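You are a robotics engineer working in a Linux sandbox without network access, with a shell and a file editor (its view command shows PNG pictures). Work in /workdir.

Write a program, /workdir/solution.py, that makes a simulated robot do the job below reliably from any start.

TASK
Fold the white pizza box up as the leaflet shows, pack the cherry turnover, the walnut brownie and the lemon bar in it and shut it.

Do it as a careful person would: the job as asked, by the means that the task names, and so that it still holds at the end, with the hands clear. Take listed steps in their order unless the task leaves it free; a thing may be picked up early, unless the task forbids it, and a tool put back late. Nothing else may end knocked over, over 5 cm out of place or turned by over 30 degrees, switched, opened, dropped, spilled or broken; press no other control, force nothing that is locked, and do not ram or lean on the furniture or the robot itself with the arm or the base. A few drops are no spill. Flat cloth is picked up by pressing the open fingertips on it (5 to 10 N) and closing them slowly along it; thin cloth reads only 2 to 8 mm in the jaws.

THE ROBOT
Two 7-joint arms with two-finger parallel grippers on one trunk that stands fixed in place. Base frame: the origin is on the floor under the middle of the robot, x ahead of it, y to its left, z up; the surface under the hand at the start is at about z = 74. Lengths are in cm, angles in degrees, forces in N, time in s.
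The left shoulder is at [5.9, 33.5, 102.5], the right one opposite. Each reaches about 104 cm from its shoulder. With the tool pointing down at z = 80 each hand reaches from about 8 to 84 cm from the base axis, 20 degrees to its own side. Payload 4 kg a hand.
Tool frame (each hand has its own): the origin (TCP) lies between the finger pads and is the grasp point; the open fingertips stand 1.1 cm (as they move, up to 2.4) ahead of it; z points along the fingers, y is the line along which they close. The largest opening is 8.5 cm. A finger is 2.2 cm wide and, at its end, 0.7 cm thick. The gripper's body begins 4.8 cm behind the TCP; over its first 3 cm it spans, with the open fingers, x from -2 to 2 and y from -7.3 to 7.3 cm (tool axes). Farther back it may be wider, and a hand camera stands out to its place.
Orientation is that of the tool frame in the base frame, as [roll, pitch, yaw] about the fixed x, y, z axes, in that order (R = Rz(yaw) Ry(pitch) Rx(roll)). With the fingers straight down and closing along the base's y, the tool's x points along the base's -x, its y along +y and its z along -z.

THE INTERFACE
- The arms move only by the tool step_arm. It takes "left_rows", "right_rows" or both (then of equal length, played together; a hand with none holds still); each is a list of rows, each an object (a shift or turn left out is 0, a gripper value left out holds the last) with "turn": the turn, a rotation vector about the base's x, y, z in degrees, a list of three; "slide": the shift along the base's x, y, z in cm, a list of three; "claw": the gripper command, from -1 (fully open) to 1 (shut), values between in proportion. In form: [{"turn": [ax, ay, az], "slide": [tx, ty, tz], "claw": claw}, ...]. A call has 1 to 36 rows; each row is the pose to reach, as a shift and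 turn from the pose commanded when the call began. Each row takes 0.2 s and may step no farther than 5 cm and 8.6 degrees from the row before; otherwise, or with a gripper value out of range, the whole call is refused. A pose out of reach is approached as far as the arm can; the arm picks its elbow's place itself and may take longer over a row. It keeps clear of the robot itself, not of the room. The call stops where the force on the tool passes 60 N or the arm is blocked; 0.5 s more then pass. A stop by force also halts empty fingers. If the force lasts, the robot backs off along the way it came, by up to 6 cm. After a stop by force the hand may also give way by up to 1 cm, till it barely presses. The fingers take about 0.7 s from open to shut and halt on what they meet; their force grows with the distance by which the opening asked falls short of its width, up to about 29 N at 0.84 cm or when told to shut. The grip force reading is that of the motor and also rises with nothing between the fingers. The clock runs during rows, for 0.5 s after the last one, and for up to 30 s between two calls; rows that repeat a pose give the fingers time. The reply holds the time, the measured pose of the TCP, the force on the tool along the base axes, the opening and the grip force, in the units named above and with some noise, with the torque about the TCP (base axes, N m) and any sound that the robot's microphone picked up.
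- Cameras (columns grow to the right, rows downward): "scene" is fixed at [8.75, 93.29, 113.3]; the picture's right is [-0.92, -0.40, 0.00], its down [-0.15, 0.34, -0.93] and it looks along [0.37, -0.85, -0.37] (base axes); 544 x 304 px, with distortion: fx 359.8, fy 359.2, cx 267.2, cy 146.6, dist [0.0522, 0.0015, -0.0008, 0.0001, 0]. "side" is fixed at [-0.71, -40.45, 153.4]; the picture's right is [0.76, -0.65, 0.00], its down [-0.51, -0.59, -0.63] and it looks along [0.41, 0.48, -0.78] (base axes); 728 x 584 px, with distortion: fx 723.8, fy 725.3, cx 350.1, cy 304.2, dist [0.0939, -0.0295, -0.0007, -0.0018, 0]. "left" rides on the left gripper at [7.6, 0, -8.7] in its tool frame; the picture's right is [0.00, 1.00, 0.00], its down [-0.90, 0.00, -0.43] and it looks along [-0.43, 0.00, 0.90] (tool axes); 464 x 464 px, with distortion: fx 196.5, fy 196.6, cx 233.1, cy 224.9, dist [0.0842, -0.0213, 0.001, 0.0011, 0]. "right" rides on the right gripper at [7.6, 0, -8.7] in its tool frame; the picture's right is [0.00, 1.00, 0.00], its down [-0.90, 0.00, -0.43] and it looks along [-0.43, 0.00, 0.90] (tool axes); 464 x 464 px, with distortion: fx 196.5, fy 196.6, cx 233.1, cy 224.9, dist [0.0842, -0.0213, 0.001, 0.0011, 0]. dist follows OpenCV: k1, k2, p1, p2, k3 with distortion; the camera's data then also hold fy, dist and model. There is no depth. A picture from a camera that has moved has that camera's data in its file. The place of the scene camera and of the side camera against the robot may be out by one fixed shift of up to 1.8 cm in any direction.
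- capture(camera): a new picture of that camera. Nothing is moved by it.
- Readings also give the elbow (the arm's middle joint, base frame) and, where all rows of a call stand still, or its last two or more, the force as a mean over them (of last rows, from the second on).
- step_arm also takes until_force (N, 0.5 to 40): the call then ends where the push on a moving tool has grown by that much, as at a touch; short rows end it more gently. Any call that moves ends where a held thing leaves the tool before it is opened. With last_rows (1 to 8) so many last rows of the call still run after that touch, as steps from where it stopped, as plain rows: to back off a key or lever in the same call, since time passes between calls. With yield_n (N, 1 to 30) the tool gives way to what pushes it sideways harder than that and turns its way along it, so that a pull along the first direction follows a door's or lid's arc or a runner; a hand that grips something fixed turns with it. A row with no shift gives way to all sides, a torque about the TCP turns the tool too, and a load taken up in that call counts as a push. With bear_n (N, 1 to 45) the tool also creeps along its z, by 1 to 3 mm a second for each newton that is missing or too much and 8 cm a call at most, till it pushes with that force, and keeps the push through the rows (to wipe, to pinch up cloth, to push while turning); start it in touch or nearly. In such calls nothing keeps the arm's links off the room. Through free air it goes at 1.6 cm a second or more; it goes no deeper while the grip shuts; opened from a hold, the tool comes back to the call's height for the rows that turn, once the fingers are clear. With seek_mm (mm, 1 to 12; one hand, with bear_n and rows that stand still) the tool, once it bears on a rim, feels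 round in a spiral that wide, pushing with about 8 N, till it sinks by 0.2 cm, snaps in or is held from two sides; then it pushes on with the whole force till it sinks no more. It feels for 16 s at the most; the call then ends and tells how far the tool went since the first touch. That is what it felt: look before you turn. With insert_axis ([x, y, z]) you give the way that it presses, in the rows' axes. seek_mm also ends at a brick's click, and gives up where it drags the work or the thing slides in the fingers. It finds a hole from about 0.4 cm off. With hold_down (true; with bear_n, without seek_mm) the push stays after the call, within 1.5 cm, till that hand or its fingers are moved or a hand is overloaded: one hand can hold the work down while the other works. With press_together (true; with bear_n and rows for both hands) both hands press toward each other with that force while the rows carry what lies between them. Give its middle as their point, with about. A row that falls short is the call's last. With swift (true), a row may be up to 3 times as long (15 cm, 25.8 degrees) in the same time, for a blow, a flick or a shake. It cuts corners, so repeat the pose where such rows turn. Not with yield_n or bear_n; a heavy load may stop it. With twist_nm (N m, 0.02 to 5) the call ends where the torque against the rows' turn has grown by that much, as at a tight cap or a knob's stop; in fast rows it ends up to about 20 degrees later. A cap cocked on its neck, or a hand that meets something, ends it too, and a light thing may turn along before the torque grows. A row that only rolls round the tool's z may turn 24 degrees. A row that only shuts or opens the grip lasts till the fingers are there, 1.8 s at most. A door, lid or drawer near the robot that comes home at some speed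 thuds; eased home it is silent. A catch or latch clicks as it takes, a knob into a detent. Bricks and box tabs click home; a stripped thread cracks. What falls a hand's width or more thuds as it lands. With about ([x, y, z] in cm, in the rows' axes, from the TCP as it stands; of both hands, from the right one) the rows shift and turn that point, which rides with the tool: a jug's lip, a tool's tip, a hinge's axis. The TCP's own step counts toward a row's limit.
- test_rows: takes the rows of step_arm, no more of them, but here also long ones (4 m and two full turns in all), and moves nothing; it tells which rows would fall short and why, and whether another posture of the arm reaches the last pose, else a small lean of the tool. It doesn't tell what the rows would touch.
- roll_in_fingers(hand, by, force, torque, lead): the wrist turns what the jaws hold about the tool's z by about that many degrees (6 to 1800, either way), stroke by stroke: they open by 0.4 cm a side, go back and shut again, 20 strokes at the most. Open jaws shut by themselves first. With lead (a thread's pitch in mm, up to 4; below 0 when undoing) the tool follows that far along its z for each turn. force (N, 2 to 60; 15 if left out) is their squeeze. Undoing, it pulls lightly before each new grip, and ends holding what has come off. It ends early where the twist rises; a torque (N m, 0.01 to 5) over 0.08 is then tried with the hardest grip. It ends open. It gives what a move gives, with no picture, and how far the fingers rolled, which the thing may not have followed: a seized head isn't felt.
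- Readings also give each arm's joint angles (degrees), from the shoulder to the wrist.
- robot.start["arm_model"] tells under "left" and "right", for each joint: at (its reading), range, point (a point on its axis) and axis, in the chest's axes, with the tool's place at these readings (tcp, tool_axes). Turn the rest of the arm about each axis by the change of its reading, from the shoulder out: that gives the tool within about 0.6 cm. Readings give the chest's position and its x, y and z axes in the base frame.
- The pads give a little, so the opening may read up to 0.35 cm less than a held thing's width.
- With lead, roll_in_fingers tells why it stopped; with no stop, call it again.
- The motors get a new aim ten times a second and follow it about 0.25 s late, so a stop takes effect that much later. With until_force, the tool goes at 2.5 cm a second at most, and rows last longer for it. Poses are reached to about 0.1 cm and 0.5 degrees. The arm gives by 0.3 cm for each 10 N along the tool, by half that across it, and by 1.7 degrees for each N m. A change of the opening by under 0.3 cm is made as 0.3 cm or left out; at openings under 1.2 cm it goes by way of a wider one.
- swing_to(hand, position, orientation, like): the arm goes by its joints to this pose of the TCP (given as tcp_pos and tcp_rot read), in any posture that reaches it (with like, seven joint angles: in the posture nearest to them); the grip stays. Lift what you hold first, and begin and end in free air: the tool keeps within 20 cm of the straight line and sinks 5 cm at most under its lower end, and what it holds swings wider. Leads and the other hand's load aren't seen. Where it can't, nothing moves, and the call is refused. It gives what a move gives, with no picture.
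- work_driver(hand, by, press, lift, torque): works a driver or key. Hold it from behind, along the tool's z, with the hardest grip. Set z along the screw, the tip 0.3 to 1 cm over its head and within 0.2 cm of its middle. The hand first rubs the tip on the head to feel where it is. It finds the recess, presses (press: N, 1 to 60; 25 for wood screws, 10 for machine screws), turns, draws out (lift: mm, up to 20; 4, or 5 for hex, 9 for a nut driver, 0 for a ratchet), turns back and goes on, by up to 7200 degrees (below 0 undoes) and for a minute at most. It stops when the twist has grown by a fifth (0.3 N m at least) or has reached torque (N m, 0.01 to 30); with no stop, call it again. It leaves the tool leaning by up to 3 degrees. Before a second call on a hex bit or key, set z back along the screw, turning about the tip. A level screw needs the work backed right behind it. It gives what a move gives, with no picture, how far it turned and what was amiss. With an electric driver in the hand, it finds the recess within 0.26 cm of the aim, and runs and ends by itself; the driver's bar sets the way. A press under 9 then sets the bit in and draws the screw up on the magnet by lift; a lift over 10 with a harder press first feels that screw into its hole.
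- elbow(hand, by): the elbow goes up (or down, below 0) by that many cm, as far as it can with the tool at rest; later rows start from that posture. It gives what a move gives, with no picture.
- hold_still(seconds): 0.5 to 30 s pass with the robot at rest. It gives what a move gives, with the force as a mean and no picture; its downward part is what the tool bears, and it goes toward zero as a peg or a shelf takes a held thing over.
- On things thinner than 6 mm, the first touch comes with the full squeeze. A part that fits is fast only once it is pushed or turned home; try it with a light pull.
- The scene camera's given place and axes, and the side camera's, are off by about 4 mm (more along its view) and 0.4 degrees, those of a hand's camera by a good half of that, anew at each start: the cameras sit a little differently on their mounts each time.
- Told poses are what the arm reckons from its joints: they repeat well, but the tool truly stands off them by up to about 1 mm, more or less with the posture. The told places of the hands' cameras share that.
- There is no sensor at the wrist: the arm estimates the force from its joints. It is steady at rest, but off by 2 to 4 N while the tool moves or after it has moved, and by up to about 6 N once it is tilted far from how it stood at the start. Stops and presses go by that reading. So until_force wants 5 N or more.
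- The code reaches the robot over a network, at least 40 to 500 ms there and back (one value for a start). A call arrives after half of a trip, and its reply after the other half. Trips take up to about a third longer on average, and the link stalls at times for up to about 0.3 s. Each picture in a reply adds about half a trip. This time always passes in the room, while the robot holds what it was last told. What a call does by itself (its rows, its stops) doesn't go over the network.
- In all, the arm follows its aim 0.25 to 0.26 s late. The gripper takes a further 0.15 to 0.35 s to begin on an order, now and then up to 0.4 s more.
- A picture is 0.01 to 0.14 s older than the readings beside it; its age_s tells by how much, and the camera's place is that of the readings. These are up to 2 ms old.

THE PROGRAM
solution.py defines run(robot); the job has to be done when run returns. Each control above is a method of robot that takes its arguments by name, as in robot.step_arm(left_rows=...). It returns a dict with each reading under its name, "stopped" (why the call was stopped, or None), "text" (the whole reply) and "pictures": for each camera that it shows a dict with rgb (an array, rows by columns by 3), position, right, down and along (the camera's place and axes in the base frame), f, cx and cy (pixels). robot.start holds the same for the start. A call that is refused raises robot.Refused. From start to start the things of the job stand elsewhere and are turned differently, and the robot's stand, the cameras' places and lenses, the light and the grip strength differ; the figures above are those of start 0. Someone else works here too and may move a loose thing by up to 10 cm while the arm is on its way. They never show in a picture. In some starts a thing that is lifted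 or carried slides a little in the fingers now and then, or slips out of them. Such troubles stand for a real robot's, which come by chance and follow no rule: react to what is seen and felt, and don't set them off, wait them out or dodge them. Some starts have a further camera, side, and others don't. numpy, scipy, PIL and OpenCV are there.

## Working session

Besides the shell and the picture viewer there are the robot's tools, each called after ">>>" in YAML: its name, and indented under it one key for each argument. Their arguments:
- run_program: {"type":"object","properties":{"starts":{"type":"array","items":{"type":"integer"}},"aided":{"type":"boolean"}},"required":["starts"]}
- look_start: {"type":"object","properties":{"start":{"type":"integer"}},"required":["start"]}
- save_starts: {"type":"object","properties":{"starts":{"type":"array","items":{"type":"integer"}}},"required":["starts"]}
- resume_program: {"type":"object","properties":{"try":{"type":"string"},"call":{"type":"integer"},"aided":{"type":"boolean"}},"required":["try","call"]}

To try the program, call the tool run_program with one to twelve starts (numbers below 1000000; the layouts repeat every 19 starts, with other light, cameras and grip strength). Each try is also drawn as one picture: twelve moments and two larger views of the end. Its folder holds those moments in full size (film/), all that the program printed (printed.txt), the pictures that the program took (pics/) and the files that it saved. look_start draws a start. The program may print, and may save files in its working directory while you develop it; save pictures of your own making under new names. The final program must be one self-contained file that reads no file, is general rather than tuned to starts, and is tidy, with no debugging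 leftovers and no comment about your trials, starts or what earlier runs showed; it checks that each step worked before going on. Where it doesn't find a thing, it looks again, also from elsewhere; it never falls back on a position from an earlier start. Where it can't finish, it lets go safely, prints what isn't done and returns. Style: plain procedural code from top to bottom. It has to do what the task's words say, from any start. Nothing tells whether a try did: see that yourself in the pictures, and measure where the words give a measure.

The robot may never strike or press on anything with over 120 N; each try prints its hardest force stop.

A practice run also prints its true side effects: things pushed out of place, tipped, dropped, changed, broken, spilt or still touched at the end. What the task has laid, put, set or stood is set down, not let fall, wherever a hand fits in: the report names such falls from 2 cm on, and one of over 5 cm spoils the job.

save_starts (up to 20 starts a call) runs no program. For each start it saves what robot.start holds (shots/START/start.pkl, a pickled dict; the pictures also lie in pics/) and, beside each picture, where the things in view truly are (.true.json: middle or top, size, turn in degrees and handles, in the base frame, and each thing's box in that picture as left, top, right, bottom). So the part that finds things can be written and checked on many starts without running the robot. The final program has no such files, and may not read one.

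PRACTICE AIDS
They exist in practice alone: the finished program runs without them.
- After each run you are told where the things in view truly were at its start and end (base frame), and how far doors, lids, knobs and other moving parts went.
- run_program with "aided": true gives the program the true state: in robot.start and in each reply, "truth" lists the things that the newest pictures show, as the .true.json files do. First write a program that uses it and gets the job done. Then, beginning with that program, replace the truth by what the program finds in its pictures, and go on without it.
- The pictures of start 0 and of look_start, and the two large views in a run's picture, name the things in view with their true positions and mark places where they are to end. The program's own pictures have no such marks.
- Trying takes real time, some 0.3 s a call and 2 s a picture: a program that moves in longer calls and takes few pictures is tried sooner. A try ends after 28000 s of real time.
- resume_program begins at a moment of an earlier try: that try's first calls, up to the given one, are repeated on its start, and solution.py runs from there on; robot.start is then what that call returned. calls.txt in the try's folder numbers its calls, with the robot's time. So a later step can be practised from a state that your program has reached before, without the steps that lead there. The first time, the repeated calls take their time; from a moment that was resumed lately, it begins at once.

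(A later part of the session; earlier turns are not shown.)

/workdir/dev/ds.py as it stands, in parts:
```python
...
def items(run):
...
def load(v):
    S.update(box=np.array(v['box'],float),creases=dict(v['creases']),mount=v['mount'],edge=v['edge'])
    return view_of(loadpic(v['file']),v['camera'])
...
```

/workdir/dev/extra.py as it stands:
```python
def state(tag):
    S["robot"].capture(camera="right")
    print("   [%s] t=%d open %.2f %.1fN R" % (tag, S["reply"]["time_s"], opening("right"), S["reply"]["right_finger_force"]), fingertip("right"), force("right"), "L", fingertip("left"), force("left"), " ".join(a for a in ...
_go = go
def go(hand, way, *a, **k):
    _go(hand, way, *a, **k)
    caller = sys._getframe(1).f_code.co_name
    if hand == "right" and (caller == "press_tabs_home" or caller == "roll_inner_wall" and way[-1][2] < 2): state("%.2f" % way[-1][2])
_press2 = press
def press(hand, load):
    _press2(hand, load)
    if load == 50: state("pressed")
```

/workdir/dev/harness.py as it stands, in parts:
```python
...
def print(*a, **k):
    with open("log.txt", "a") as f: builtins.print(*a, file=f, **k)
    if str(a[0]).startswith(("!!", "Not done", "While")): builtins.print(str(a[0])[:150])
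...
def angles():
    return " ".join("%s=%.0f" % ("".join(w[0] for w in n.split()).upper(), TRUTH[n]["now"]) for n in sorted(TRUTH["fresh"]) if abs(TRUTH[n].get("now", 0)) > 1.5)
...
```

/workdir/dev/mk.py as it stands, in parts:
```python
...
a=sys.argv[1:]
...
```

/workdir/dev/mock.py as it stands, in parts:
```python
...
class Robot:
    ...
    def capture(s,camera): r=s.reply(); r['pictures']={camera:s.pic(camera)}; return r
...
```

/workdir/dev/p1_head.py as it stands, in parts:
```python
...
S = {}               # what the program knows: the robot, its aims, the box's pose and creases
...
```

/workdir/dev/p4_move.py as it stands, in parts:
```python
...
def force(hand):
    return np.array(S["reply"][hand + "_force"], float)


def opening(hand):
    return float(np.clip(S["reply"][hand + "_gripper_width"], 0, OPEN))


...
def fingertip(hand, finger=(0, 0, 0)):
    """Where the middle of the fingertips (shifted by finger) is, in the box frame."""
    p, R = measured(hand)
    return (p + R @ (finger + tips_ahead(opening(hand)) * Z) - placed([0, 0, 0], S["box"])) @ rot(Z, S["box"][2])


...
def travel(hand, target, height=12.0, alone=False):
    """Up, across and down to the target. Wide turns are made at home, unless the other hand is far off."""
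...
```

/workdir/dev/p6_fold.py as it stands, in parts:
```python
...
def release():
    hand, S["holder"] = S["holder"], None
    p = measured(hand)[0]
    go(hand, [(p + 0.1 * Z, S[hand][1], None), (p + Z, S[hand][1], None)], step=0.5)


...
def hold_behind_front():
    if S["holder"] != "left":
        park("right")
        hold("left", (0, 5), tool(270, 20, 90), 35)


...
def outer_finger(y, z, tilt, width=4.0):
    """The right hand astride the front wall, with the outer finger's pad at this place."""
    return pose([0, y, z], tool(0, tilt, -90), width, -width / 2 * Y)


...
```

```bash
cd /workdir; for s in 0 13 16 1 7 10 17; do echo "=== $s"; sed -n '/== 5 /,/== 7 /p' runs/037_start$s/log.txt | cut -c1-230 | head -9; done; ls runs/037_start7; cat dev/mk.py
```

```text
=== 0
== 5 raising the front wall t=458.0
   look r t=461 [44.94 10.19  0.25] err [ 0.04 -0.01 -0.23] moved 0.0 83/0.89 LBE=94 LFE=83 LS=84 RBE=95 RFE=85 RS=88
   lift [ 1.   29.42  0.04  0.61] held 0.28
== 6 locking the front wall t=495.7
   [1.60] t=518 open 2.16 16.5N R [ 0.11 -8.55  1.92] [-2.1 -2.8 13.3] L [0.01 5.27 0.6 ] [-1.1 -0.1 33.7] FW=90 IW=59 WT=97 clicks 0
   [0.85] t=520 open 2.04 24.9N R [ 0.12 -8.67  1.95] [-1.3  1.7 13.9] L [0.01 5.27 0.59] [-1.2 -0.3 33.8] FW=89 IW=63 WT=96 clicks 0
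   press l [ 0.9 -1.3 42.1] [ 0.76 -0.59  2.84] [ 6.96 -9.14  5.3 ]
   [pressed] t=535 open 2.00 22.9N R [ 0.15 -8.72  1.92] [-0.9  1.1 11. ] L [ 6.96 -9.14  5.3 ] [ 0.9 -1.3 42.1] FW=89 IW=68 WT=93 clicks 0
   [0.55] t=540 open 2.00 28.8N R [ 0.15 -8.7   1.93] [1.5 0.4 1.9] L [ 6.96 -9.14  5.29] [ 0.6 -1.  42.7] FW=89 IW=67 WT=93 clicks 0
=== 13
== 5 raising the front wall t=410.1
   look r t=412 [46.78 26.07 -0.2 ] err [-0.02 -0.03 -0.2 ] moved 0.1 76/0.86 LBE=94 LFE=82 LS=86 RBE=93 RFE=81 RS=84
   lift [ 1.   29.42  0.15  0.55] held 0.40
== 6 locking the front wall t=444.5
   [1.60] t=466 open 2.04 10.5N R [ 0.14 -8.72  2.05] [ 0.8 -4.5 11. ] L [0.02 5.2  0.55] [ 0.3  2.1 36.5] FW=90 IW=64 WT=94 clicks 0
   [0.85] t=468 open 1.96 20.7N R [ 0.14 -8.81  2.03] [ 3.3  3.2 10. ] L [0.02 5.2  0.55] [ 0.2  1.9 36.8] FW=89 IW=65 WT=94 clicks 0
   press l [ 2.   0.3 48.2] [ 1.02 -0.4   2.79] [ 6.82 -9.26  5.24]
   [pressed] t=481 open 1.92 19.7N R [ 0.14 -8.85  2.03] [ 3.2  2.5 10. ] L [ 6.82 -9.26  5.24] [ 2.   0.3 48.2] FW=89 IW=67 WT=93 clicks 0
   [0.55] t=485 open 1.92 21.5N R [ 0.14 -8.83  2.04] [ 1.3 -1.5  1.1] L [ 6.82 -9.25  5.23] [ 1.9  0.4 48.2] FW=89 IW=66 WT=94 clicks 0
=== 16
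== 5 raising the front wall t=425.0
   look r t=427 [45.83  9.16  0.77] err [ 0.03 -0.04  0.04] moved 0.0 75/0.88 LBE=95 LFE=83 LS=87 RBE=94 RFE=82 RS=84
   lift [ 1.   29.42  0.14  0.61] held 0.36
== 6 locking the front wall t=460.5
   [1.60] t=482 open 2.24 13.8N R [ 0.14 -8.54  1.73] [ 1.2 -0.5  8.2] L [-0.01  5.23  0.54] [-0.4  0.5 31.4] FW=90 IW=59 WT=98 clicks 0
   [0.85] t=484 open 2.13 20.2N R [ 0.13 -8.66  1.74] [1.7 5.1 9. ] L [-0.01  5.22  0.54] [-0.4  0.3 31.4] FW=89 IW=63 WT=96 clicks 0
   press l [ 1.5  0.6 36.8] [ 0.73 -0.64  2.84] [ 6.82 -9.13  5.16]
   [pressed] t=498 open 2.04 19.4N R [ 0.17 -8.87  1.74] [1.5 2.5 8.8] L [ 6.82 -9.13  5.16] [ 1.5  0.6 36.8] FW=89 IW=67 WT=93 clicks 0
   [0.55] t=502 open 2.04 22.7N R [ 0.18 -8.87  1.76] [-1.1  0.4  0.2] L [ 6.82 -9.12  5.15] [ 1.3  0.6 36.8] FW=89 IW=66 WT=94 clicks 0
=== 1
== 5 raising the front wall t=417.3
   look r t=420 [42.    9.98  0.21] err [ 0.1   0.08 -0.04] moved 0.0 69/0.87 LBE=94 LFE=82 LS=85 RBE=94 RFE=82 RS=87
   lift [ 1.   29.42  0.09  0.58] held 0.39
== 6 locking the front wall t=451.4
   [1.60] t=472 open 2.00 22.0N R [ 0.14 -8.73  2.08] [-4.2 -4.4 16.2] L [-0.18  5.1   0.57] [ 0.4 -0.8 34.9] FW=89 IW=66 WT=94 clicks 0
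   [0.85] t=474 open 1.84 38.7N R [ 0.15 -8.85  2.08] [-2.5  0.3 18.2] L [-0.18  5.1   0.57] [ 0.2 -0.9 35.2] FW=89 IW=73 WT=89 clicks 0
   press l [ 2.1 -2.8 46.5] [ 0.81 -0.58  2.83] [ 6.89 -9.22  5.44]
   [pressed] t=487 open 1.51 25.9N R [ 0.18 -9.01  2.08] [-1.9 -1.  17.5] L [ 6.89 -9.22  5.44] [ 2.1 -2.8 46.5] FW=89 IW=92 WT=77 clicks 0
   [0.55] t=492 open 1.49 34.4N R [ 0.16 -9.    2.05] [-0.5  2.3  0.2] L [ 6.89 -9.22  5.45] [ 2.  -2.8 46.7] FW=89 IW=93 WT=76 clicks 0
=== 7
== 5 raising the front wall t=416.2
   look r t=419 [48.03 21.2  -1.03] err [ 0.23 -0.   -0.79] moved 0.4 59/0.84,59/0.84,59/0.84 LBE=94 LFE=82 LS=84 RBE=93 RFE=81 RS=84
   lift [ 1.   29.42  0.11  0.58] held 0.40
== 6 locking the front wall t=452.6
   [1.60] t=475 open 1.89 14.0N R [ 0.14 -8.81  2.55] [-2.6 -9.4 21.1] L [-0.21  5.1   0.6 ] [ 0.1  2.6 34. ] FW=90 IW=110 WT=50 clicks 0
   [0.85] t=477 open 0.92 16.5N R [ 0.23 -9.3   1.72] [ 1.  -3.2  9.2] L [-0.2  5.1  0.6] [-0.3  2.7 34.4] FW=90 IW=120 WT=59 clicks 0
   >> t=490 heard: click, click
   press l [ 0.6  1.4 41.5] [ 0.93 -0.44  2.8 ] [ 6.95 -9.27  5.39]
   [pressed] t=491 open 0.97 17.4N R [ 0.21 -9.21  1.47] [ 3.  -3.8  5.4] L [ 6.95 -9.27  5.39] [ 0.6  1.4 41.5] FW=90 IW=101 WT=80 clicks 2
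=== 10
== 5 raising the front wall t=433.4
   look r t=436 [46.85 26.17  0.57] err [-0.15  0.07  0.57] moved 0.1 70/0.88 LBE=94 LFE=82 LS=84 RBE=94 RFE=84 RS=87
   lift [ 1.   29.42  0.16  0.45] held 0.43
== 6 locking the front wall t=468.0
   >> t=490 STOP stopped in row 6 (right hand): the held thing left the tool; the commanded pose is now the measured one L [-1.9, 0.6, 4.9] R [-0.7, -1.7, 0.0]
   >> t=493 STOP stopped in row 3 (right hand): the held thing left the tool; the commanded pose is now the measured one L [-0.8, -0.2, 4.3] R [-0.3, -0.4, -1.8]
   [1.60] t=496 open 1.67 3.1N R [ 0.07 -8.83  1.19] [-0.9 -2.9 -1.4] L [0.24 5.11 0.58] [-3.2  2.5 41. ] FW=89 IW=102 WT=67 clicks 0
   [0.85] t=498 open 0.95 7.9N R [ 0.01 -9.16  1.15] [-0.2  1.9 -0.6] L [0.24 5.11 0.58] [-3.   2.4 41.1] FW=90 IW=111 WT=69 clicks 0
   >> t=510 heard: click, click
=== 17
== 5 raising the front wall t=430.7
   look r t=433 [45.95 21.22  0.36] err [-0.05  0.02  0.36] moved 0.2 80/0.88 LBE=94 LFE=81 LS=85 RBE=94 RFE=83 RS=86
   lift [ 1.   29.42  0.1   0.5 ] held 0.40
== 6 locking the front wall t=465.7
   [1.60] t=487 open 1.85 11.2N R [ 0.15 -8.79  2.29] [ -3.  -10.5  18. ] L [0.12 5.17 0.56] [-0.3  1.  33.1] FW=91 IW=105 WT=57 clicks 0
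   [0.85] t=489 open 0.92 6.0N R [ 0.18 -9.28  1.59] [-0.5 -4.7  7.4] L [0.12 5.17 0.56] [-0.5  1.1 33.3] FW=90 IW=116 WT=63 clicks 0
   >> t=501 heard: click, click
   press l [ 0.  -0.5 45.8] [ 0.97 -0.38  2.78] [ 6.96 -9.22  5.28]
   [pressed] t=503 open 0.97 5.1N R [ 0.05 -9.25  1.03] [ 1.7 -0.2  0.1] L [ 6.96 -9.22  5.28] [ 0.  -0.5 45.8] FW=90 IW=93 WT=87 clicks 2
calls.txt
ck00.pkl
ck01.pkl
ck02.pkl
ck03.pkl
ck04.pkl
ck05.pkl
ck06.pkl
ck07.pkl
ck08.pkl
ck09.pkl
ck10.pkl
ck11.pkl
ck12.pkl
ck13.pkl
film
film.png
log.txt
pics
printed.txt
solution.py
view001.pkl
view002.pkl
view003.pkl
view004.pkl
view005.pkl
view006.pkl
view007.pkl
view008.pkl
view009.pkl
view010.pkl
view011.pkl
view012.pkl
view013.pkl
view014.pkl
view015.pkl
view016.pkl
view017.pkl
view018.pkl
view019.pkl
view020.pkl
view021.pkl
view022.pkl
view023.pkl
view024.pkl
view025.pkl
view026.pkl
view027.pkl
view028.pkl
view029.pkl
view030.pkl
view031.pkl
view032.pkl
view033.pkl
view034.pkl
view035.pkl
view036.pkl
view037.pkl
view038.pkl
view039.pkl
view040.pkl
view041.pkl
view042.pkl
view043.pkl
view044.pkl
view045.pkl
view046.pkl
view047.pkl
view048.pkl
view049.pkl
view050.pkl
view051.pkl
view052.pkl
view053.pkl
view054.pkl
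view055.pkl
view056.pkl
view057.pkl
view058.pkl
view059.pkl
#!/usr/bin/env python3
"""mk.py final | mk.py dev [last] [tries] | mk.py resume RUN K [last] [tries]   (+ dev/extra.py if it exists)"""
import sys,glob,pickle,base64,zlib,os
src="".join(open(f).read() for f in sorted(glob.glob('/workdir/dev/p[0-9]_*.py')))
a=sys.argv[1:]
if a[0]!='final':
    res=None
    if a[0]=='resume':
        n,_,st_=a[1].partition(':'); d=glob.glob('/workdir/runs/%03d_start%s'%(int(n),st_ or '*'))[0]; f=glob.glob(d+'/**/ck%02d.pkl'%int(a[2]),recursive=True)[0]
        st=pickle.load(open(f,'rb')); t=st.pop('time'); res=base64.b64encode(zlib.compress(pickle.dumps(st))).decode()
        calls=[l.split() for l in open(d+'/calls.txt') if l[0].isdigit()]
        c=min((l for l in calls if l[3]=='hold_still'),key=lambda l:abs(float(l[1])-t)); print('resume',os.path.basename(d),'call',c[0],c[1],t); a=a[2:]
    src+=open('/workdir/dev/harness.py').read()+"RESUME=%r\nLAST=%s\nTRIES=%s\n"%(res,a[1] if len(a)>1 else 99,a[2] if len(a)>2 else 1)
    if os.path.exists('/workdir/dev/extra.py'): src+=open('/workdir/dev/extra.py').read()
open('/workdir/solution.py','w').write(src); compile(src,'s','exec')
```

```bash
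cd /workdir; cat > dev/extra.py <<'EOF'
def state(tag):
    S["robot"].capture(camera="right")
    print("   [%s] t=%d open %.2f %.1fN R" % (tag, S["reply"]["time_s"], opening("right"), S["reply"]["right_finger_force"]), fingertip("right"), force("right"), " ".join(a for a in angles().split() if a[:2] in ("FW", "WT", "IW")), "clicks", S["clicks"])
_go = go
def go(hand, way, *a, **k):
    _go(hand, way, *a, **k)
    caller = sys._getframe(1).f_code.co_name
    if hand == "right" and caller in ("press_tabs_home", "roll_inner_wall"): state("%.2f" % way[-1][2])
_press2 = press
def press(hand, load):
    _press2(hand, load)
    if load == 50: state("pressed")
def roll_inner_wall():
    hold_behind_front()
    travel("right", outer_finger(-18, 3.4, 50), 16)
    state("start")
    go("right", [outer_finger(-13, 3.6, 50)], step=0.6)
    go("right", [outer_finger(-11, 3.7, 50)], step=0.6)
    go("right", [outer_finger(-9.6, 3.8, 50)], step=0.6)
    for w in [outer_finger(-9.5, 3.0, 30), outer_finger(-9.5, 2.5, 15), outer_finger(-9.5, 2.3, 0), outer_finger(-9.5, 1.5, 0), outer_finger(-9.5, 0.7, 0)]:
        go("right", [w], step=0.4, turn=3)
    for z, width in ((0.7, 3.4), (0.7, 2.8), (0.7, 2.2), (0.9, 1.6)):
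        go("right", [outer_finger(-9.5, z, 0, width)] * 3)
    go("right", [outer_finger(-9.7, 1.1, 0, 0.85)] * 6)
    release()
EOF
python3 dev/mk.py resume 37:16 6 6 1
```

```text
resume 037_start16 call 176 460.5 460.5
```

>>> resume_program:
  try: "037_start16"
  call: 176
  aided: true

```text
start 16: the program ran to its end; ended at 546 s after 60 calls; force stops 0; side effects: none; picture: runs/038_start16/film.png
truly, at the start (base frame, cm): white pizza box middle [44.9, 13.5, 74.1], turned 0.0 degrees; cherry turnover middle [43.9, -27.5, 75.0], turned 160.0 degrees; white pizza box inside top [44.9, 13.7, 74.3], turned 0.0 degrees; walnut brownie middle [62.3, -9.3, 74.9], turned 40.0 degrees; lemon bar middle [64.5, -24.0, 75.0], turned -130.0 degrees; white pizza box left side middle [33.4, 13.5, 74.1], turned to 0.0 degrees (shut 90.0, open 0.0); white pizza box back wall middle [44.9, 25.6, 74.1], turned to -0.0 degrees (shut 90.0, open 0.0); white pizza box front wall middle [45.0, 1.5, 74.1], turned to -0.0 degrees (shut 90.0, open 0.0); white pizza box right side middle [56.5, 13.6, 74.1], turned to 0.0 degrees (shut 90.0, open 0.0); white pizza box left back ear middle [33.3, 25.5, 74.1], turned to 0.0 degrees (shut 90.0, open 0.0); white pizza box wall top middle [45.0, -1.3, 74.1], turned to -0.0 degrees (shut 90.0, open 0.0); white pizza box left front ear middle [33.5, 1.2, 74.1], turned to -0.0 degrees (shut 90.0, open 0.0); white pizza box right back ear middle [56.4, 25.6, 74.1], turned to 0.0 degrees (shut 90.0, open 0.0); white pizza box right front ear middle [56.6, 1.4, 74.1], turned to -0.0 degrees (shut 90.0, open 0.0); white pizza box inner wall middle [45.1, -4.0, 74.1], turned to 0.0 degrees (shut 90.0, open 0.0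); white pizza box lid middle [44.8, 37.2, 74.1], turned to 0.0 degrees (shut 90.0, open 0.0)
truly, at the end (base frame, cm): white pizza box middle [45.9, 9.3, 74.2], turned 0.0 degrees; cherry turnover middle [43.9, -27.5, 75.0], turned 160.0 degrees; white pizza box inside top [45.8, 9.5, 74.3], turned 0.0 degrees; walnut brownie middle [62.3, -9.3, 74.9], turned 40.0 degrees; lemon bar middle [64.5, -24.0, 75.0], turned -130.0 degrees; white pizza box wall top middle [45.9, 0.0, 79.0], turned to 75.3 degrees (shut 90.0, open 0.0); white pizza box inner wall middle [45.9, 0.3, 76.8], turned to 103.6 degrees (shut 90.0, open 0.0); white pizza box front wall middle [45.9, -0.4, 76.6], turned to 89.6 degrees (shut 90.0, open 0.0); white pizza box right front ear middle [52.2, 0.0, 76.6], turned to 89.6 degrees (shut 90.0, open 0.0); white pizza box left front ear middle [39.7, -0.1, 76.5], turned to 89.6 degrees (shut 90.0, open 0.0); white pizza box left side middle [36.7, 9.2, 76.6], turned to 90.5 degrees (shut 90.0, open 0.0); white pizza box right side middle [55.0, 9.4, 76.6], turned to 89.8 degrees (shut 90.0, open 0.0); white pizza box left back ear middle [39.3, 18.3, 76.5], turned to 94.9 degrees (shut 90.0, open 0.0); white pizza box right back ear middle [52.2, 18.5, 76.6], turned to 93.4 degrees (shut 90.0, open 0.0); white pizza box back wall middle [45.7, 21.4, 74.1], turned to -0.0 degrees (shut 90.0, open 0.0); white pizza box lid flap middle [45.6, 44.0, 74.2], turned to 0.0 degrees (shut 90.0, open 0.0)
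truly, parts that move: white pizza box left side turns from 90 (shut) to 0 (open) degrees: 0 at the start, 0 to 153.5 on the way, 90.5 at the end; white pizza box back wall turns from 90 (shut) to 0 (open) degrees: -0 at the start, -0 to 0.6 on the way, -0 at the end; white pizza box front wall turns from 90 (shut) to 0 (open) degrees: -0 at the start, -0 to 90.9 on the way, 89.6 at the end; white pizza box right side turns from 90 (shut) to 0 (open) degrees: 0 at the start, 0 to 146.5 on the way, 89.8 at the end; white pizza box left back ear turns from 90 (shut) to 0 (open) degrees: 0 at the start, -55.1 to 159.2 on the way, 94.9 at the end; white pizza box wall top turns from 90 (shut) to 0 (open) degrees: -0 at the start, -0 to 98.2 on the way, 75.3 at the end; white pizza box left front ear turns from 90 (shut) to 0 (open) degrees: -0 at the start, -55.2 to 141.7 on the way, 89.6 at the end; white pizza box right back ear turns from 90 (shut) to 0 (open) degrees: 0 at the start, -27.9 to 158.2 on the way, 93.4 at the end
!! While locking the front wall: the front wall's tabs have not caught. t=545
Not done
```

```bash
cd /workdir; d=$(ls -d runs/* | tail -1); echo $d; cut -c1-200 $d/log.txt; sed -n 1,40p runs/037_start18/log.txt | cut -c1-220
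```

```text
runs/038_start16
== 6 locking the front wall t=461.7
   [start] t=473 open 4.00 0.2N R [ -0.01 -16.54   4.93] [-0.5  0.5  1.9] FW=49 WT=34 clicks 0
   [4.00] t=475 open 4.00 0.0N R [  0.   -11.65   5.18] [-2.7 -1.1  2.6] FW=74 WT=38 clicks 0
   [4.00] t=477 open 3.95 0.1N R [ 0.08 -9.65  5.27] [-0.6 -1.9  3. ] FW=88 WT=39 clicks 0
   [4.00] t=479 open 4.00 0.4N R [ 0.03 -8.27  5.36] [ 0.2 -0.3  3. ] FW=91 IW=4 WT=50 clicks 0
   [4.00] t=481 open 4.03 1.3N R [ 0.07 -7.8   4.2 ] [ 0.2 -4.   5.9] FW=91 IW=13 WT=76 clicks 0
   [4.00] t=483 open 4.12 2.4N R [ 0.1  -7.65  3.34] [-1.7 -4.9  7.9] FW=91 IW=19 WT=90 clicks 0
   [4.00] t=485 open 4.17 3.3N R [ 0.14 -7.55  2.69] [-1.2 -4.9  7.5] FW=91 IW=26 WT=98 clicks 0
   [4.00] t=486 open 4.20 4.5N R [ 0.15 -7.57  1.94] [-0.2 -4.3  8.7] FW=91 IW=33 WT=98 clicks 0
   [4.00] t=488 open 4.23 5.0N R [ 0.15 -7.54  1.01] [ 0.1 -2.6  6.4] FW=90 IW=36 WT=98 clicks 0
   [3.40] t=489 open 3.61 5.2N R [ 0.13 -7.87  0.66] [ 0.8 -3.1  2.4] FW=89 IW=47 WT=97 clicks 0
   [2.80] t=491 open 2.80 5.5N R [ 0.11 -8.27  0.63] [ 1.2 -4.6  0.7] FW=90 IW=58 WT=98 clicks 0
   [2.20] t=492 open 2.60 10.1N R [ 0.09 -8.4   0.66] [-0.1 -3.3 -1. ] FW=89 IW=62 WT=97 clicks 0
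   [1.60] t=494 open 2.21 14.1N R [ 0.05 -8.61  0.74] [ 1.7 -1.  -3.7] FW=89 IW=78 WT=86 clicks 0
   [0.85] t=497 open 1.15 6.5N R [-0.01 -9.13  0.84] [ 1.6  1.3 -3.7] FW=90 IW=107 WT=70 clicks 0
   press l [-0.4 -0.3 39. ] [ 0.8  -0.67  2.81] [ 6.94 -9.22  5.44]
   [pressed] t=510 open 1.12 5.9N R [-0.01 -9.16  0.92] [-1.5 -0.6 -3.2] FW=90 IW=107 WT=70 clicks 0
   [0.55] t=515 open 1.12 12.7N R [-0.04 -9.15  0.9 ] [-3.1 -1.4  0.4] FW=90 IW=108 WT=70 clicks 0
   [0.25] t=520 open 1.09 17.5N R [-0.02 -9.15  0.84] [-2.2 -1.5  0.1] FW=90 IW=108 WT=70 clicks 0
   [0.00] t=525 open 1.09 23.4N R [-0.03 -9.15  0.89] [-0.1 -1.5  0.2] FW=90 IW=108 WT=70 clicks 0
   [0.70] t=530 open 1.04 12.9N R [-0.03 -9.15  0.86] [-1.3 -1.3 -0.1] FW=90 IW=109 WT=70 clicks 0
   creases -> {'front': 90, 'rim': 88, 'inner': 92} FW=90 IW=104 LBE=95 LFE=90 LS=90 RBE=93 RFE=90 RS=90 WT=75
   creases -> {'front': 90, 'rim': 88, 'inner': 92} FW=90 IW=104 LBE=95 LFE=90 LS=90 RBE=93 RFE=90 RS=90 WT=75
   look r t=545 [45.78  9.25  0.57] err [-0.12 -0.05  0.57] moved 0.1 139/0.99 FW=90 IW=104 LBE=95 LFE=90 LS=90 RBE=93 RFE=90 RS=90 WT=75
!! While locking the front wall: the front wall's tabs have not caught. t=545 ['lock_front']
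   peek t=545 [45.9, 9.3, 74.2] 0.0 FW=90 IW=104 LBE=95 LFE=90 LS=90 RBE=93 RFE=90 RS=90 WT=75 []
Not done
== 0 finding the blank t=1.1
   look l t=27 [ 52.59  14.7  -24.32] err [-0.01 -0.3  -0.36] moved 0.5 218/0.94 
   look l t=32 [ 52.81  14.93 -23.99] err [ 0.21 -0.07 -0.03] moved 0.3 134/0.81,133/0.81,131/0.79 
   look l t=37 [ 52.6   15.34 -24.07] err [ 0.    0.34 -0.11] moved 0.5 243/1.00 
   look r t=45 [ 52.82  14.96 -24.01] err [ 0.22 -0.04 -0.01] moved 0.4 174/0.93 
   look r t=50 [ 52.58  15.18 -23.94] err [-0.02  0.18  0.02] moved 0.4 132/0.96 
   look r t=55 [ 52.27  15.03 -24.13] err [-0.33  0.03 -0.13] moved 0.4 218/0.94 
   calibrated err [-0.03 -0.01 -0.23] {'left': array([ 0.33, -0.26, -0.1 , -0.41, -0.05,  0.01]), 'right': array([-0.11,  0.2 ,  0.19, -0.01,  0.05,  0.21])}
== 1 folding the near side t=59.7
   look l t=64 [ 52.62  14.87 -24.35] err [ 0.02 -0.13 -0.39] moved 0.2 132/0.95 
   press l [ 1.2  1.1 36.1] [0.96 0.05 2.28] [ 4.04 -0.06  0.39]
   look r t=80 [ 52.52  14.94 -24.26] err [-0.08 -0.06 -0.3 ] moved 0.2 96/0.94 
   lift [ 1.   32.93  0.12  0.96] held 0.96
   >> t=133 right hand out of reach, approached as far as the arm can: row 2 (row 2: the arm would meet the other arm; short by 1.8 cm and 0.0 degrees)
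!! While folding the near side: the right hand could not go on (out of reach). t=133 ['fold_near_side', 'fold_panel', 'travel', 'go', 'go']
   peek t=133 [52.7, 15.0, 74.1] -24.0 LBE=-22 LFE=-22 LS=90 []
   >> t=143 right hand out of reach, approached as far as the arm can: row 5 (row 5: the arm would meet the other arm; short by 0.6 cm and 0.0 degrees)
   look l t=155 [ 52.64  14.86 -24.43] err [-0.06 -0.14 -0.47] moved 0.2 108/0.79,113/0.83,113/0.83 LBE=-22 LFE=-22 LS=90
   press l [ 1.1  0.9 36.4] [ 0.95 -0.06  2.29] [ 4.04 -0.04  0.4 ]
   >> t=173 right hand out of reach, approached as far as the arm can: row 1 (row 1: the arm would meet the other arm; short by 2.7 cm and 0.0 degrees)
   >> t=175 right hand out of reach, approached as far as the arm can: row 1 (row 1: the arm would meet the other arm; short by 2.7 cm and 0.0 degrees)
   look failed ['35/0.29', '35/0.29', '20/0.32', '36/0.30', '36/0.30', '22/0.35', '35/0.29', '35/0.29', '21/0.33']
!! While folding the near side: the box is not to be seen. t=176 ['fold_near_side', 'fold_panel', 'raise_panel', 'hover', 'look', 'look']
   peek t=176 [52.7, 15.0, 74.1] -24.0 LBE=-22 LFE=-22 LS=90 []
   >> t=186 right hand out of reach, approached as far as the arm can: row 4 (row 4: the arm would meet the other arm; short by 1.1 cm and 0.0 degrees)
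   look l t=198 [ 52.62  14.88 -24.43] err [ 0.02 -0.12 -0.24] moved 0.0 111/0.82,113/0.82,113/0.82 LBE=-22 LFE=-22 LS=90
   press l [ 2.   0.4 36.4] [ 0.89 -0.01  2.26] [ 4.02 -0.03  0.4 ]
   >> t=215 right hand out of reach, approached as far as the arm can: row 1 (row 1: the arm would meet the other arm; short by 2.7 cm and 0.0 degrees)
   >> t=217 right hand out of reach, approached as far as the arm can: row 1 (row 1: the arm would meet the other arm; short by 2.7 cm and 0.0 degrees)
   look failed ['37/0.31', '35/0.30', '22/0.35', '35/0.29', '35/0.29', '24/0.38', '36/0.30', '35/0.29', '23/0.37']
!! While folding the near side: the box is not to be seen. t=218 ['fold_near_side', 'fold_panel', 'raise_panel', 'hover', 'look', 'look']
   peek t=218 [52.7, 15.0, 74.1] -24.0 LBE=-22 LFE=-22 LS=90 []
   >> t=228 right hand out of reach, approached as far as the arm can: row 4 (row 4: the arm would meet the other arm; short by 0.4 cm and 0.0 degrees)
Not done
```

```bash
cd /workdir
ls shots | head -50; python3 - <<'EOF'
import json,glob,numpy as np
for s in range(19):
    f=sorted(glob.glob('shots/%d/pics/*.true.json'%s))
    T={}
    for g in f:
        d=json.load(open(g))
        d=d if isinstance(d,list) else d.get('things',d)
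        for t in d: T[t['name']]=t
    b=T['white pizza box']; c=np.array(b.get('centre',b.get('middle'))[:2]); 
    l=T.get('white pizza box lid'); dd=np.array(l['centre'][:2])-c; yaw=np.degrees(np.arctan2(-dd[0],dd[1]))
    R=np.array([[np.cos(np.radians(yaw)),-np.sin(np.radians(yaw))],[np.sin(np.radians(yaw)),np.cos(np.radians(yaw))]])
    p=c+R@[-15.5,0]; q=c+R@[-7,0]
    dl=np.linalg.norm(np.r_[p,106.5]-[5.9,33.5,102.5]); dr=np.linalg.norm(np.r_[q,109]-[5.9,-33.5,102.5])
    print(s,c,'yaw %.0f'%yaw,'near',p.round(0),'L %.0f R %.0f'%(dl,dr))
EOF
```

```text
0
1
10
11
12
13
14
15
16
17
18
2
3
4
5
6
7
8
9
0 [41.2 11.9] yaw 20 near [27.  7.] L 34 R 52
1 [34.6  7.1] yaw 7 near [19.  5.] L 31 R 46
2 [58.9 25.8] yaw 25 near [45. 19.] L 42 R 73
3 [41.6 13.9] yaw 6 near [26. 12.] L 30 R 55Traceback (most recent call last):
  File "<stdin>", line 10, in <module>
TypeError: 'NoneType' object is not subscriptable
```

```bash
cd /workdir; grep -n -B8 -A8 '!!' runs/037_start10/log.txt | cut -c1-220
```

```text
49-   place [46. 12.  0.] edge 26.0
50-   look r t=538 [47.   26.25  0.96] err [-0.    0.05 -0.04] moved 0.1 101/1.00 FW=89 IW=90 LBE=94 LFE=90 LS=89 RBE=94 RFE=90 RS=89 WT=89
51-   look r t=553 [45.8  12.06  0.31] err [-0.1   0.06  0.31] moved 0.4 98/0.92 FW=89 IW=90 LBE=94 LFE=90 LS=90 RBE=94 RFE=90 RS=89 WT=89
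52-   look r t=566 [46.26 12.18  0.42] err [0.36 0.18 0.42] moved 0.5 100/0.98 IW=90 LBE=94 LS=90 RBE=94 RS=89 WT=89
53-   press r [ 0.9  2.4 26.2] [0.42 0.91 2.81] [-2.59 24.44  0.39]
54-   look l t=580 [46.21 11.81  1.07] err [ 0.31 -0.19  1.07] moved 0.5 76/0.93 IW=90 LBE=94 LFE=90 LS=90 RBE=94 RS=89
55-   lift [ 1.   35.97  0.04  0.8 ] held 0.72
56-   creases -> {'far wing': 35} IW=90 LBE=94 LFE=90 LS=90 RBE=94 RLW=12 RS=89
57:!! While folding the far wing: the far wing does not stand. t=633 ['fold_far_wing', 'fold_panel']
58-   peek t=633 [45.6, 12.0, 74.2] 0.0 IW=90 LBE=94 LFE=90 LS=90 RBE=94 RLW=12 RS=89 []
59-   place [55.  8.  0.] edge 26.0
60-   look r t=659 [45.61 11.83  1.  ] err [ 0.01 -0.07  1.  ] moved 0.6 89/0.87 FW=89 IW=90 LBE=94 LFE=90 LS=90 RBE=94 RFE=90 RS=89 WT=89
61-   look r t=673 [54.82  8.07  0.59] err [-0.08 -0.13  0.59] moved 0.5 96/0.79,79/0.76,79/0.77 FW=89 IW=90 LBE=94 LFE=90 LS=90 RBE=94 RFE=90 RS=89 WT=89
62-   look r t=686 [55.3   8.34  0.68] err [0.4  0.14 0.44] moved 0.6 96/0.97 IW=90 LBE=94 LS=90 RBE=94 RLW=12 RS=89 WT=89
63-   press r [ 1.5  1.6 26.2] [0.55 0.81 2.83] [-2.54 24.45  0.43]
64-   look l t=702 [55.21  8.02  0.75] err [ 0.31 -0.18  0.5 ] moved 0.3 81/0.85 IW=90 LBE=94 LS=90 RBE=94 RLW=12 RS=89
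65-   lift [ 1.   35.97 -0.07  1.1 ] held 0.41
--
84-   look r t=995 [47.88 15.    0.27] err [-0.12  0.1   0.27] moved 0.2 104/1.00 FW=89 IW=90 LBE=94 LFE=90 LS=90 LF=82 RBE=93 RFE=90 RS=89 WT=89
85-   see cherry turnover [55.39 -8.34 45.01] true ([55.4, -8.5, 75.0], 44.0, 0) ['34/1.00']
86-   see cherry turnover [55.42 -8.49 44.8 ] true ([55.4, -8.5, 75.0], 44.0, 0) ['33/0.97']
87-   see cherry turnover [55.45 -8.46 44.86] true ([55.4, -8.5, 75.0], 44.0, 0) ['29/0.85']
88-   >> t=1016 STOP stopped in row 6 (right hand): the held thing left the tool; the commanded pose is now the measured one L [-0.1, -1.6, 0.0] R [-0.3, -0.7, 0.4]
89-   grip reads 3.80 3.9 N True
90-   >> t=1019 STOP stopped in row 6 (right hand): the held thing left the tool; the commanded pose is now the measured one L [-0.2, -1.7, 0.1] R [0.3, -0.3, -0.9]
91-   grip reads 3.67 0.3 N False
92:!! While packing the cherry turnover: the pastry has slipped out of the fingers. t=1022 ['<lambda>', 'pack', 'move_pastry', 'go', 'go']
93-   peek t=1022 [48.0, 14.9, 74.1] 0.0 FW=89 IW=90 LFE=90 LLW=90 LS=90 LF=82 RFE=90 RLW=87 RS=89 WT=89 []
94-   grip reads 3.67 0.0 N False
95-   look r t=1042 [47.91 14.94  0.56] err [-0.09  0.04  0.56] moved 0.1 123/1.00 FW=89 IW=90 LBE=94 LFE=90 LS=90 LF=82 RBE=93 RFE=90 RS=89 WT=89
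96-   inside None [('c', [55.2, -8.5, 75.0], 45.0, 0), ('w', [39.4, -4.0, 74.9], 51.0, 0), ('l', [67.2, -7.5, 75.0], 76.0, 0)]
97-   place None edge 26.0
98-   see cherry turnover [55.2  -8.29 45.23] true ([55.2, -8.5, 75.0], 45.0, 0) ['34/1.00']
99-   see cherry turnover [55.17 -8.35 43.82] true ([55.2, -8.5, 75.0], 45.0, 0) ['32/0.94']
100-   see cherry turnover [55.24 -8.37 45.17] true ([55.2, -8.5, 75.0], 45.0, 0) ['29/0.85']
```

```bash
cd /workdir; cat > dev/lay.py <<'EOF'
import json,glob,numpy as np
LAY={}
for s in range(19):
    T={}
    for g in sorted(glob.glob('/workdir/shots/%d/pics/*.true.json'%s)):
        d=json.load(open(g))
        d=d if isinstance(d,list) else d.get('things',d)
        for t in d: T[t['name']]=t
    b=T['white pizza box']; c=np.array(b['centre'][:2])
    l=T.get('white pizza box lid') or T.get('white pizza box back wall'); 
    dd=np.array(l['centre'][:2])-c if l else c-np.array(T['white pizza box front wall']['centre'][:2]); yaw=np.degrees(np.arctan2(-dd[0],dd[1]))
    LAY[s]=np.r_[c,yaw]
if __name__=='__main__':
  for s,(x,y,yaw) in LAY.items():
    c=np.array([x,y])
    R=np.array([[np.cos(np.radians(yaw)),-np.sin(np.radians(yaw))],[np.sin(np.radians(yaw)),np.cos(np.radians(yaw))]])
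    p=c+R@[-15.5,0]; q=c+R@[-7,0]
    dl=np.linalg.norm(np.r_[p,106.5]-[5.9,33.5,102.5]); dr=np.linalg.norm(np.r_[q,109]-[5.9,-33.5,102.5])
    print(s,c,'yaw %.0f'%yaw,'near',p.round(0),'L %.0f R %.0f'%(dl,dr))
EOF
python3 dev/lay.py; cat dev/mock.py; for s in 7 10 13 17; do sed -n '/== 1 /,/== 2 /p' runs/037_start$s/log.txt | cut -c1-150; done
```

```text
0 [41.2 11.9] yaw 20 near [27.  7.] L 34 R 52
1 [34.6  7.1] yaw 7 near [19.  5.] L 31 R 46
2 [58.9 25.8] yaw 25 near [45. 19.] L 42 R 73
3 [41.6 13.9] yaw 6 near [26. 12.] L 30 R 55
4 [50.2  8.8] yaw 9 near [35.  6.] L 40 R 56
5 [49.4 17.8] yaw -16 near [34. 22.] L 31 R 65
6 [47.6 16.9] yaw -14 near [33. 21.] L 30 R 63
7 [58.  19.6] yaw 17 near [43. 15.] L 42 R 69
8 [45.9 19.8] yaw 3 near [30. 19.] L 29 R 63
9 [52.4 17.1] yaw 15 near [37. 13.] L 38 R 63
10 [48.9 23.5] yaw 20 near [34. 18.] L 32 R 66
11 [42.  21.1] yaw 11 near [27. 18.] L 26 R 61
12 [39.3 22.2] yaw -4 near [24. 23.] L 21 R 62
13 [59.7 16.3] yaw -4 near [44. 17.] L 42 R 69
14 [51.4 12.1] yaw 10 near [36.  9.] L 39 R 59
15 [41.2 18.2] yaw 3 near [26. 17.] L 26 R 59
16 [44.9 13.5] yaw 0 near [29. 13.] L 31 R 57
17 [44.7 24.3] yaw 15 near [30. 20.] L 28 R 65
18 [52.6 15. ] yaw -24 near [38. 21.] L 35 R 66
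"""Kinematic smoke test of solution.py: catches code errors only."""
import os,sys,tempfile,time,numpy as np,cv2
from scipy.spatial.transform import Rotation
G={'__name__':'sol'}; exec(compile(open('/workdir/solution.py').read(),'solution.py','exec'),G); os.chdir(tempfile.mkdtemp())
S=G['S']
def callers(): 
    f=sys._getframe(); out=[]
    while f: out.append(f.f_code.co_name); f=f.f_back
    return out
class Robot:
    class Refused(Exception): pass
    def __init__(s):
        s.t=0; s.p={'left':np.array([50,20,102.]),'right':np.array([49,-23,100.])}; s.R={h:np.diag([-1.,1,-1]) for h in s.p}; s.w={h:8.5 for h in s.p}
        s.food={'cherry turnover':[45,-20,30],'walnut brownie':[60,-22,100],'lemon bar':[36,-28,60]}; s.held=None; s.calls=0
        S.update(box=np.array([47,13,8.]),creases=dict.fromkeys(G['PANELS'],0),mount={}); s.box=S['box'].copy()
        s.start=s.reply(); s.start['pictures']={c:s.pic(c) for c in ('left','right','scene')}
    def reply(s,text=''):
        r={'time_s':s.t,'stopped':None,'text':text}; s.calls+=1; c=callers()
        for h in s.p:
            tip=s.p[h][2]+2.4*s.R[h][2,2]
            r.update({h+'_tcp_pos':s.p[h].tolist(),h+'_tcp_rot':Rotation.from_matrix(s.R[h]).as_euler('xyz',degrees=True).tolist(),h+'_force':[0,0,(15*max(0,(79.6 if 'press_tabs_home' in c else 74.3)-tip)) if 'press' in c else 0],
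                      h+'_gripper_width':max(s.w[h],0.28),h+'_finger_force':2.0*(s.held is not None),h+'_joint angles':[0]*7,h+'_wrist_torque':[0,0,0]})
        return r
    def pic(s,c):
        if c=='scene': pos=np.array([8.75,93.29,113.3]); A=np.array([[-.92,-.4,0],[-.15,.34,-.93],[.37,-.85,-.37]])
        else: pos=s.p[c]+s.R[c]@[7.6,0,-8.7]; A=np.array([[0,1,0],[-.902,0,-.432],[-.432,0,.902]])@s.R[c].T
        u,v=np.meshgrid(np.arange(464),np.arange(464)); d=np.stack([(u-232)/196.5,(v-232)/196.5,u*0+1],-1)@A
        x=pos[0]+d[...,0]*(74-pos[2])/np.minimum(d[...,2],-1e-3); im=np.where(((x>26)&(x<95))[...,None],[110,170,165],[120,118,115]).astype(np.uint8)
        def paint(P,col):
            q=(P-pos)@A.T
            if (q[:,2]<0.5).all(): return
            pts=[a for a in q if a[2]>=0.5]+[a+(b-a)*(0.5-a[2])/(b[2]-a[2]) for a in q for b in q if a[2]>0.5>b[2]]
            q=np.array(pts); cv2.fillConvexPoly(im,cv2.convexHull(np.int32(16*(232+196.5*q[:,:2]/q[:,2:]))),col,cv2.LINE_AA,4)
        if 'place_box' in callers(): s.box=S['box'].copy()
        for so in G['box_solids'](): paint(G['placed'](so,s.box),(225,225,225))
        for n,pl in s.food.items():
            if n!=s.held: paint(G['placed'](G['PASTRIES'][n][0],pl),{'c':(220,150,60),'w':(90,55,45),'l':(235,225,150)}[n[0]])
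        return dict(rgb=im,position=pos.tolist(),right=A[0].tolist(),down=A[1].tolist(),along=A[2].tolist(),f=196.5,cx=232,cy=232)
    def capture(s,camera): r=s.reply(); r['pictures']={camera:s.pic(camera)}; return r
    def hold_still(s,seconds): assert .5<=seconds<=30; s.t+=seconds+.5; return s.reply()
    def swing_to(s,hand,position,orientation,like): s.p[hand]=np.array(position,float); s.R[hand]=Rotation.from_euler('xyz',orientation,degrees=True).as_matrix(); return s.reply()
    def step_arm(s,left_rows=None,right_rows=None,**o):
        import json; json.dumps([left_rows,right_rows,o])
        for h,rows in (('left',left_rows),('right',right_rows)):
            if rows is None: continue
            assert 1<=len(rows)<=36; p0,R0=s.p[h],s.R[h]
            for r in rows:
                p=p0+r['slide']; R=Rotation.from_rotvec(r['turn'],degrees=True).as_matrix()@R0
                assert np.linalg.norm(p-s.p[h])<=5 and np.degrees(Rotation.from_matrix(R@s.R[h].T).magnitude())<=8.6,(callers(),p-s.p[h])
                if s.held and h=='right': s.food[s.held]=[p[0],p[1],s.food[s.held][2]+Rotation.from_matrix(R@s.R[h].T).as_rotvec(degrees=True)[2]]
                s.p[h],s.R[h]=p,R; s.t+=.2
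                if 'claw' in r: s.w[h]=4.26*(1-r['claw'])
                if h=='right':
                    near=[n for n,f in s.food.items() if np.linalg.norm(p-[f[0],f[1],76])<2]
                    s.held=(s.held or (near[0] if near else None)) if s.w[h]<4.1 else None
        s.t+=.7; c=callers()
        return s.reply('heard: click, click' if 'press_tabs_home' in c and 'press' in c else '')
_l=G['likeliest']
def likeliest(view,options):
    b=dict(S['creases']); _l(view,options); S['creases']=b; b.update(options[0])
G['likeliest']=likeliest
if 'lift_edge' in G:
    _e=G['lift_edge']; G['lift_edge']=lambda *a:(True,)+_e(*a)[1:]
_k=G['lock_front']
t=time.time(); r=Robot(); G['run'](r); print('mock ended: t=%.0f calls=%d real=%.0f'%(r.t,r.calls,time.time()-t)); os.system('tail -3 log.txt 2>/dev/null | cut -c1-150')
== 1 folding the near side t=54.3
   look l t=59 [58.04 19.51 16.45] err [ 0.04 -0.09 -0.76] moved 0.2 128/0.94 
   press l [ 0.6  2.1 33.4] [ 0.91 -0.4   2.38] [ 4.02 -0.02  0.41]
   look r t=74 [58.   19.41 16.34] err [ 0.   -0.19 -0.87] moved 0.1 96/0.90 
   lift [ 1.   32.93  0.13  0.94] held 0.99
== 2 folding the far side t=135.3
== 1 folding the near side t=61.9
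   look l t=66 [48.87 23.43 20.22] err [-0.03 -0.07  0.49] moved 0.1 131/0.95 
   press l [-0.2 -0.6 35.6] [ 0.52 -0.38  1.97] [ 3.99 -0.03  0.4 ]
   look r t=80 [48.93 23.68 19.9 ] err [0.03 0.18 0.17] moved 0.4 103/0.98 
   lift [ 1.   32.93  0.19  0.79] held 0.92
== 2 folding the far side t=137.9
== 1 folding the near side t=53.5
   look l t=58 [59.73 16.13 -3.8 ] err [ 0.03 -0.17  0.2 ] moved 0.1 130/0.95 
   press l [ 0.   0.5 35.2] [ 1.01 -0.26  2.61] [ 4.05 -0.02  0.36]
   look r t=73 [59.77 16.11 -3.78] err [ 0.07 -0.19  0.12] moved 0.1 93/0.91 
   lift [ 1.   32.93  0.22  0.78] held 1.05
== 2 folding the far side t=132.2
== 1 folding the near side t=59.4
   look l t=64 [44.8  24.23 15.6 ] err [ 0.1  -0.07  0.16] moved 0.1 123/0.96 
   press l [-0.5  0.9 35.7] [ 0.63 -0.2   1.77] [ 4.04 -0.02  0.38]
   look r t=78 [44.79 24.31 15.42] err [ 0.09  0.01 -0.03] moved 0.1 100/0.88 
   lift [ 1.   32.93  0.08  0.82] held 1.11
== 2 folding the far side t=136.2
```

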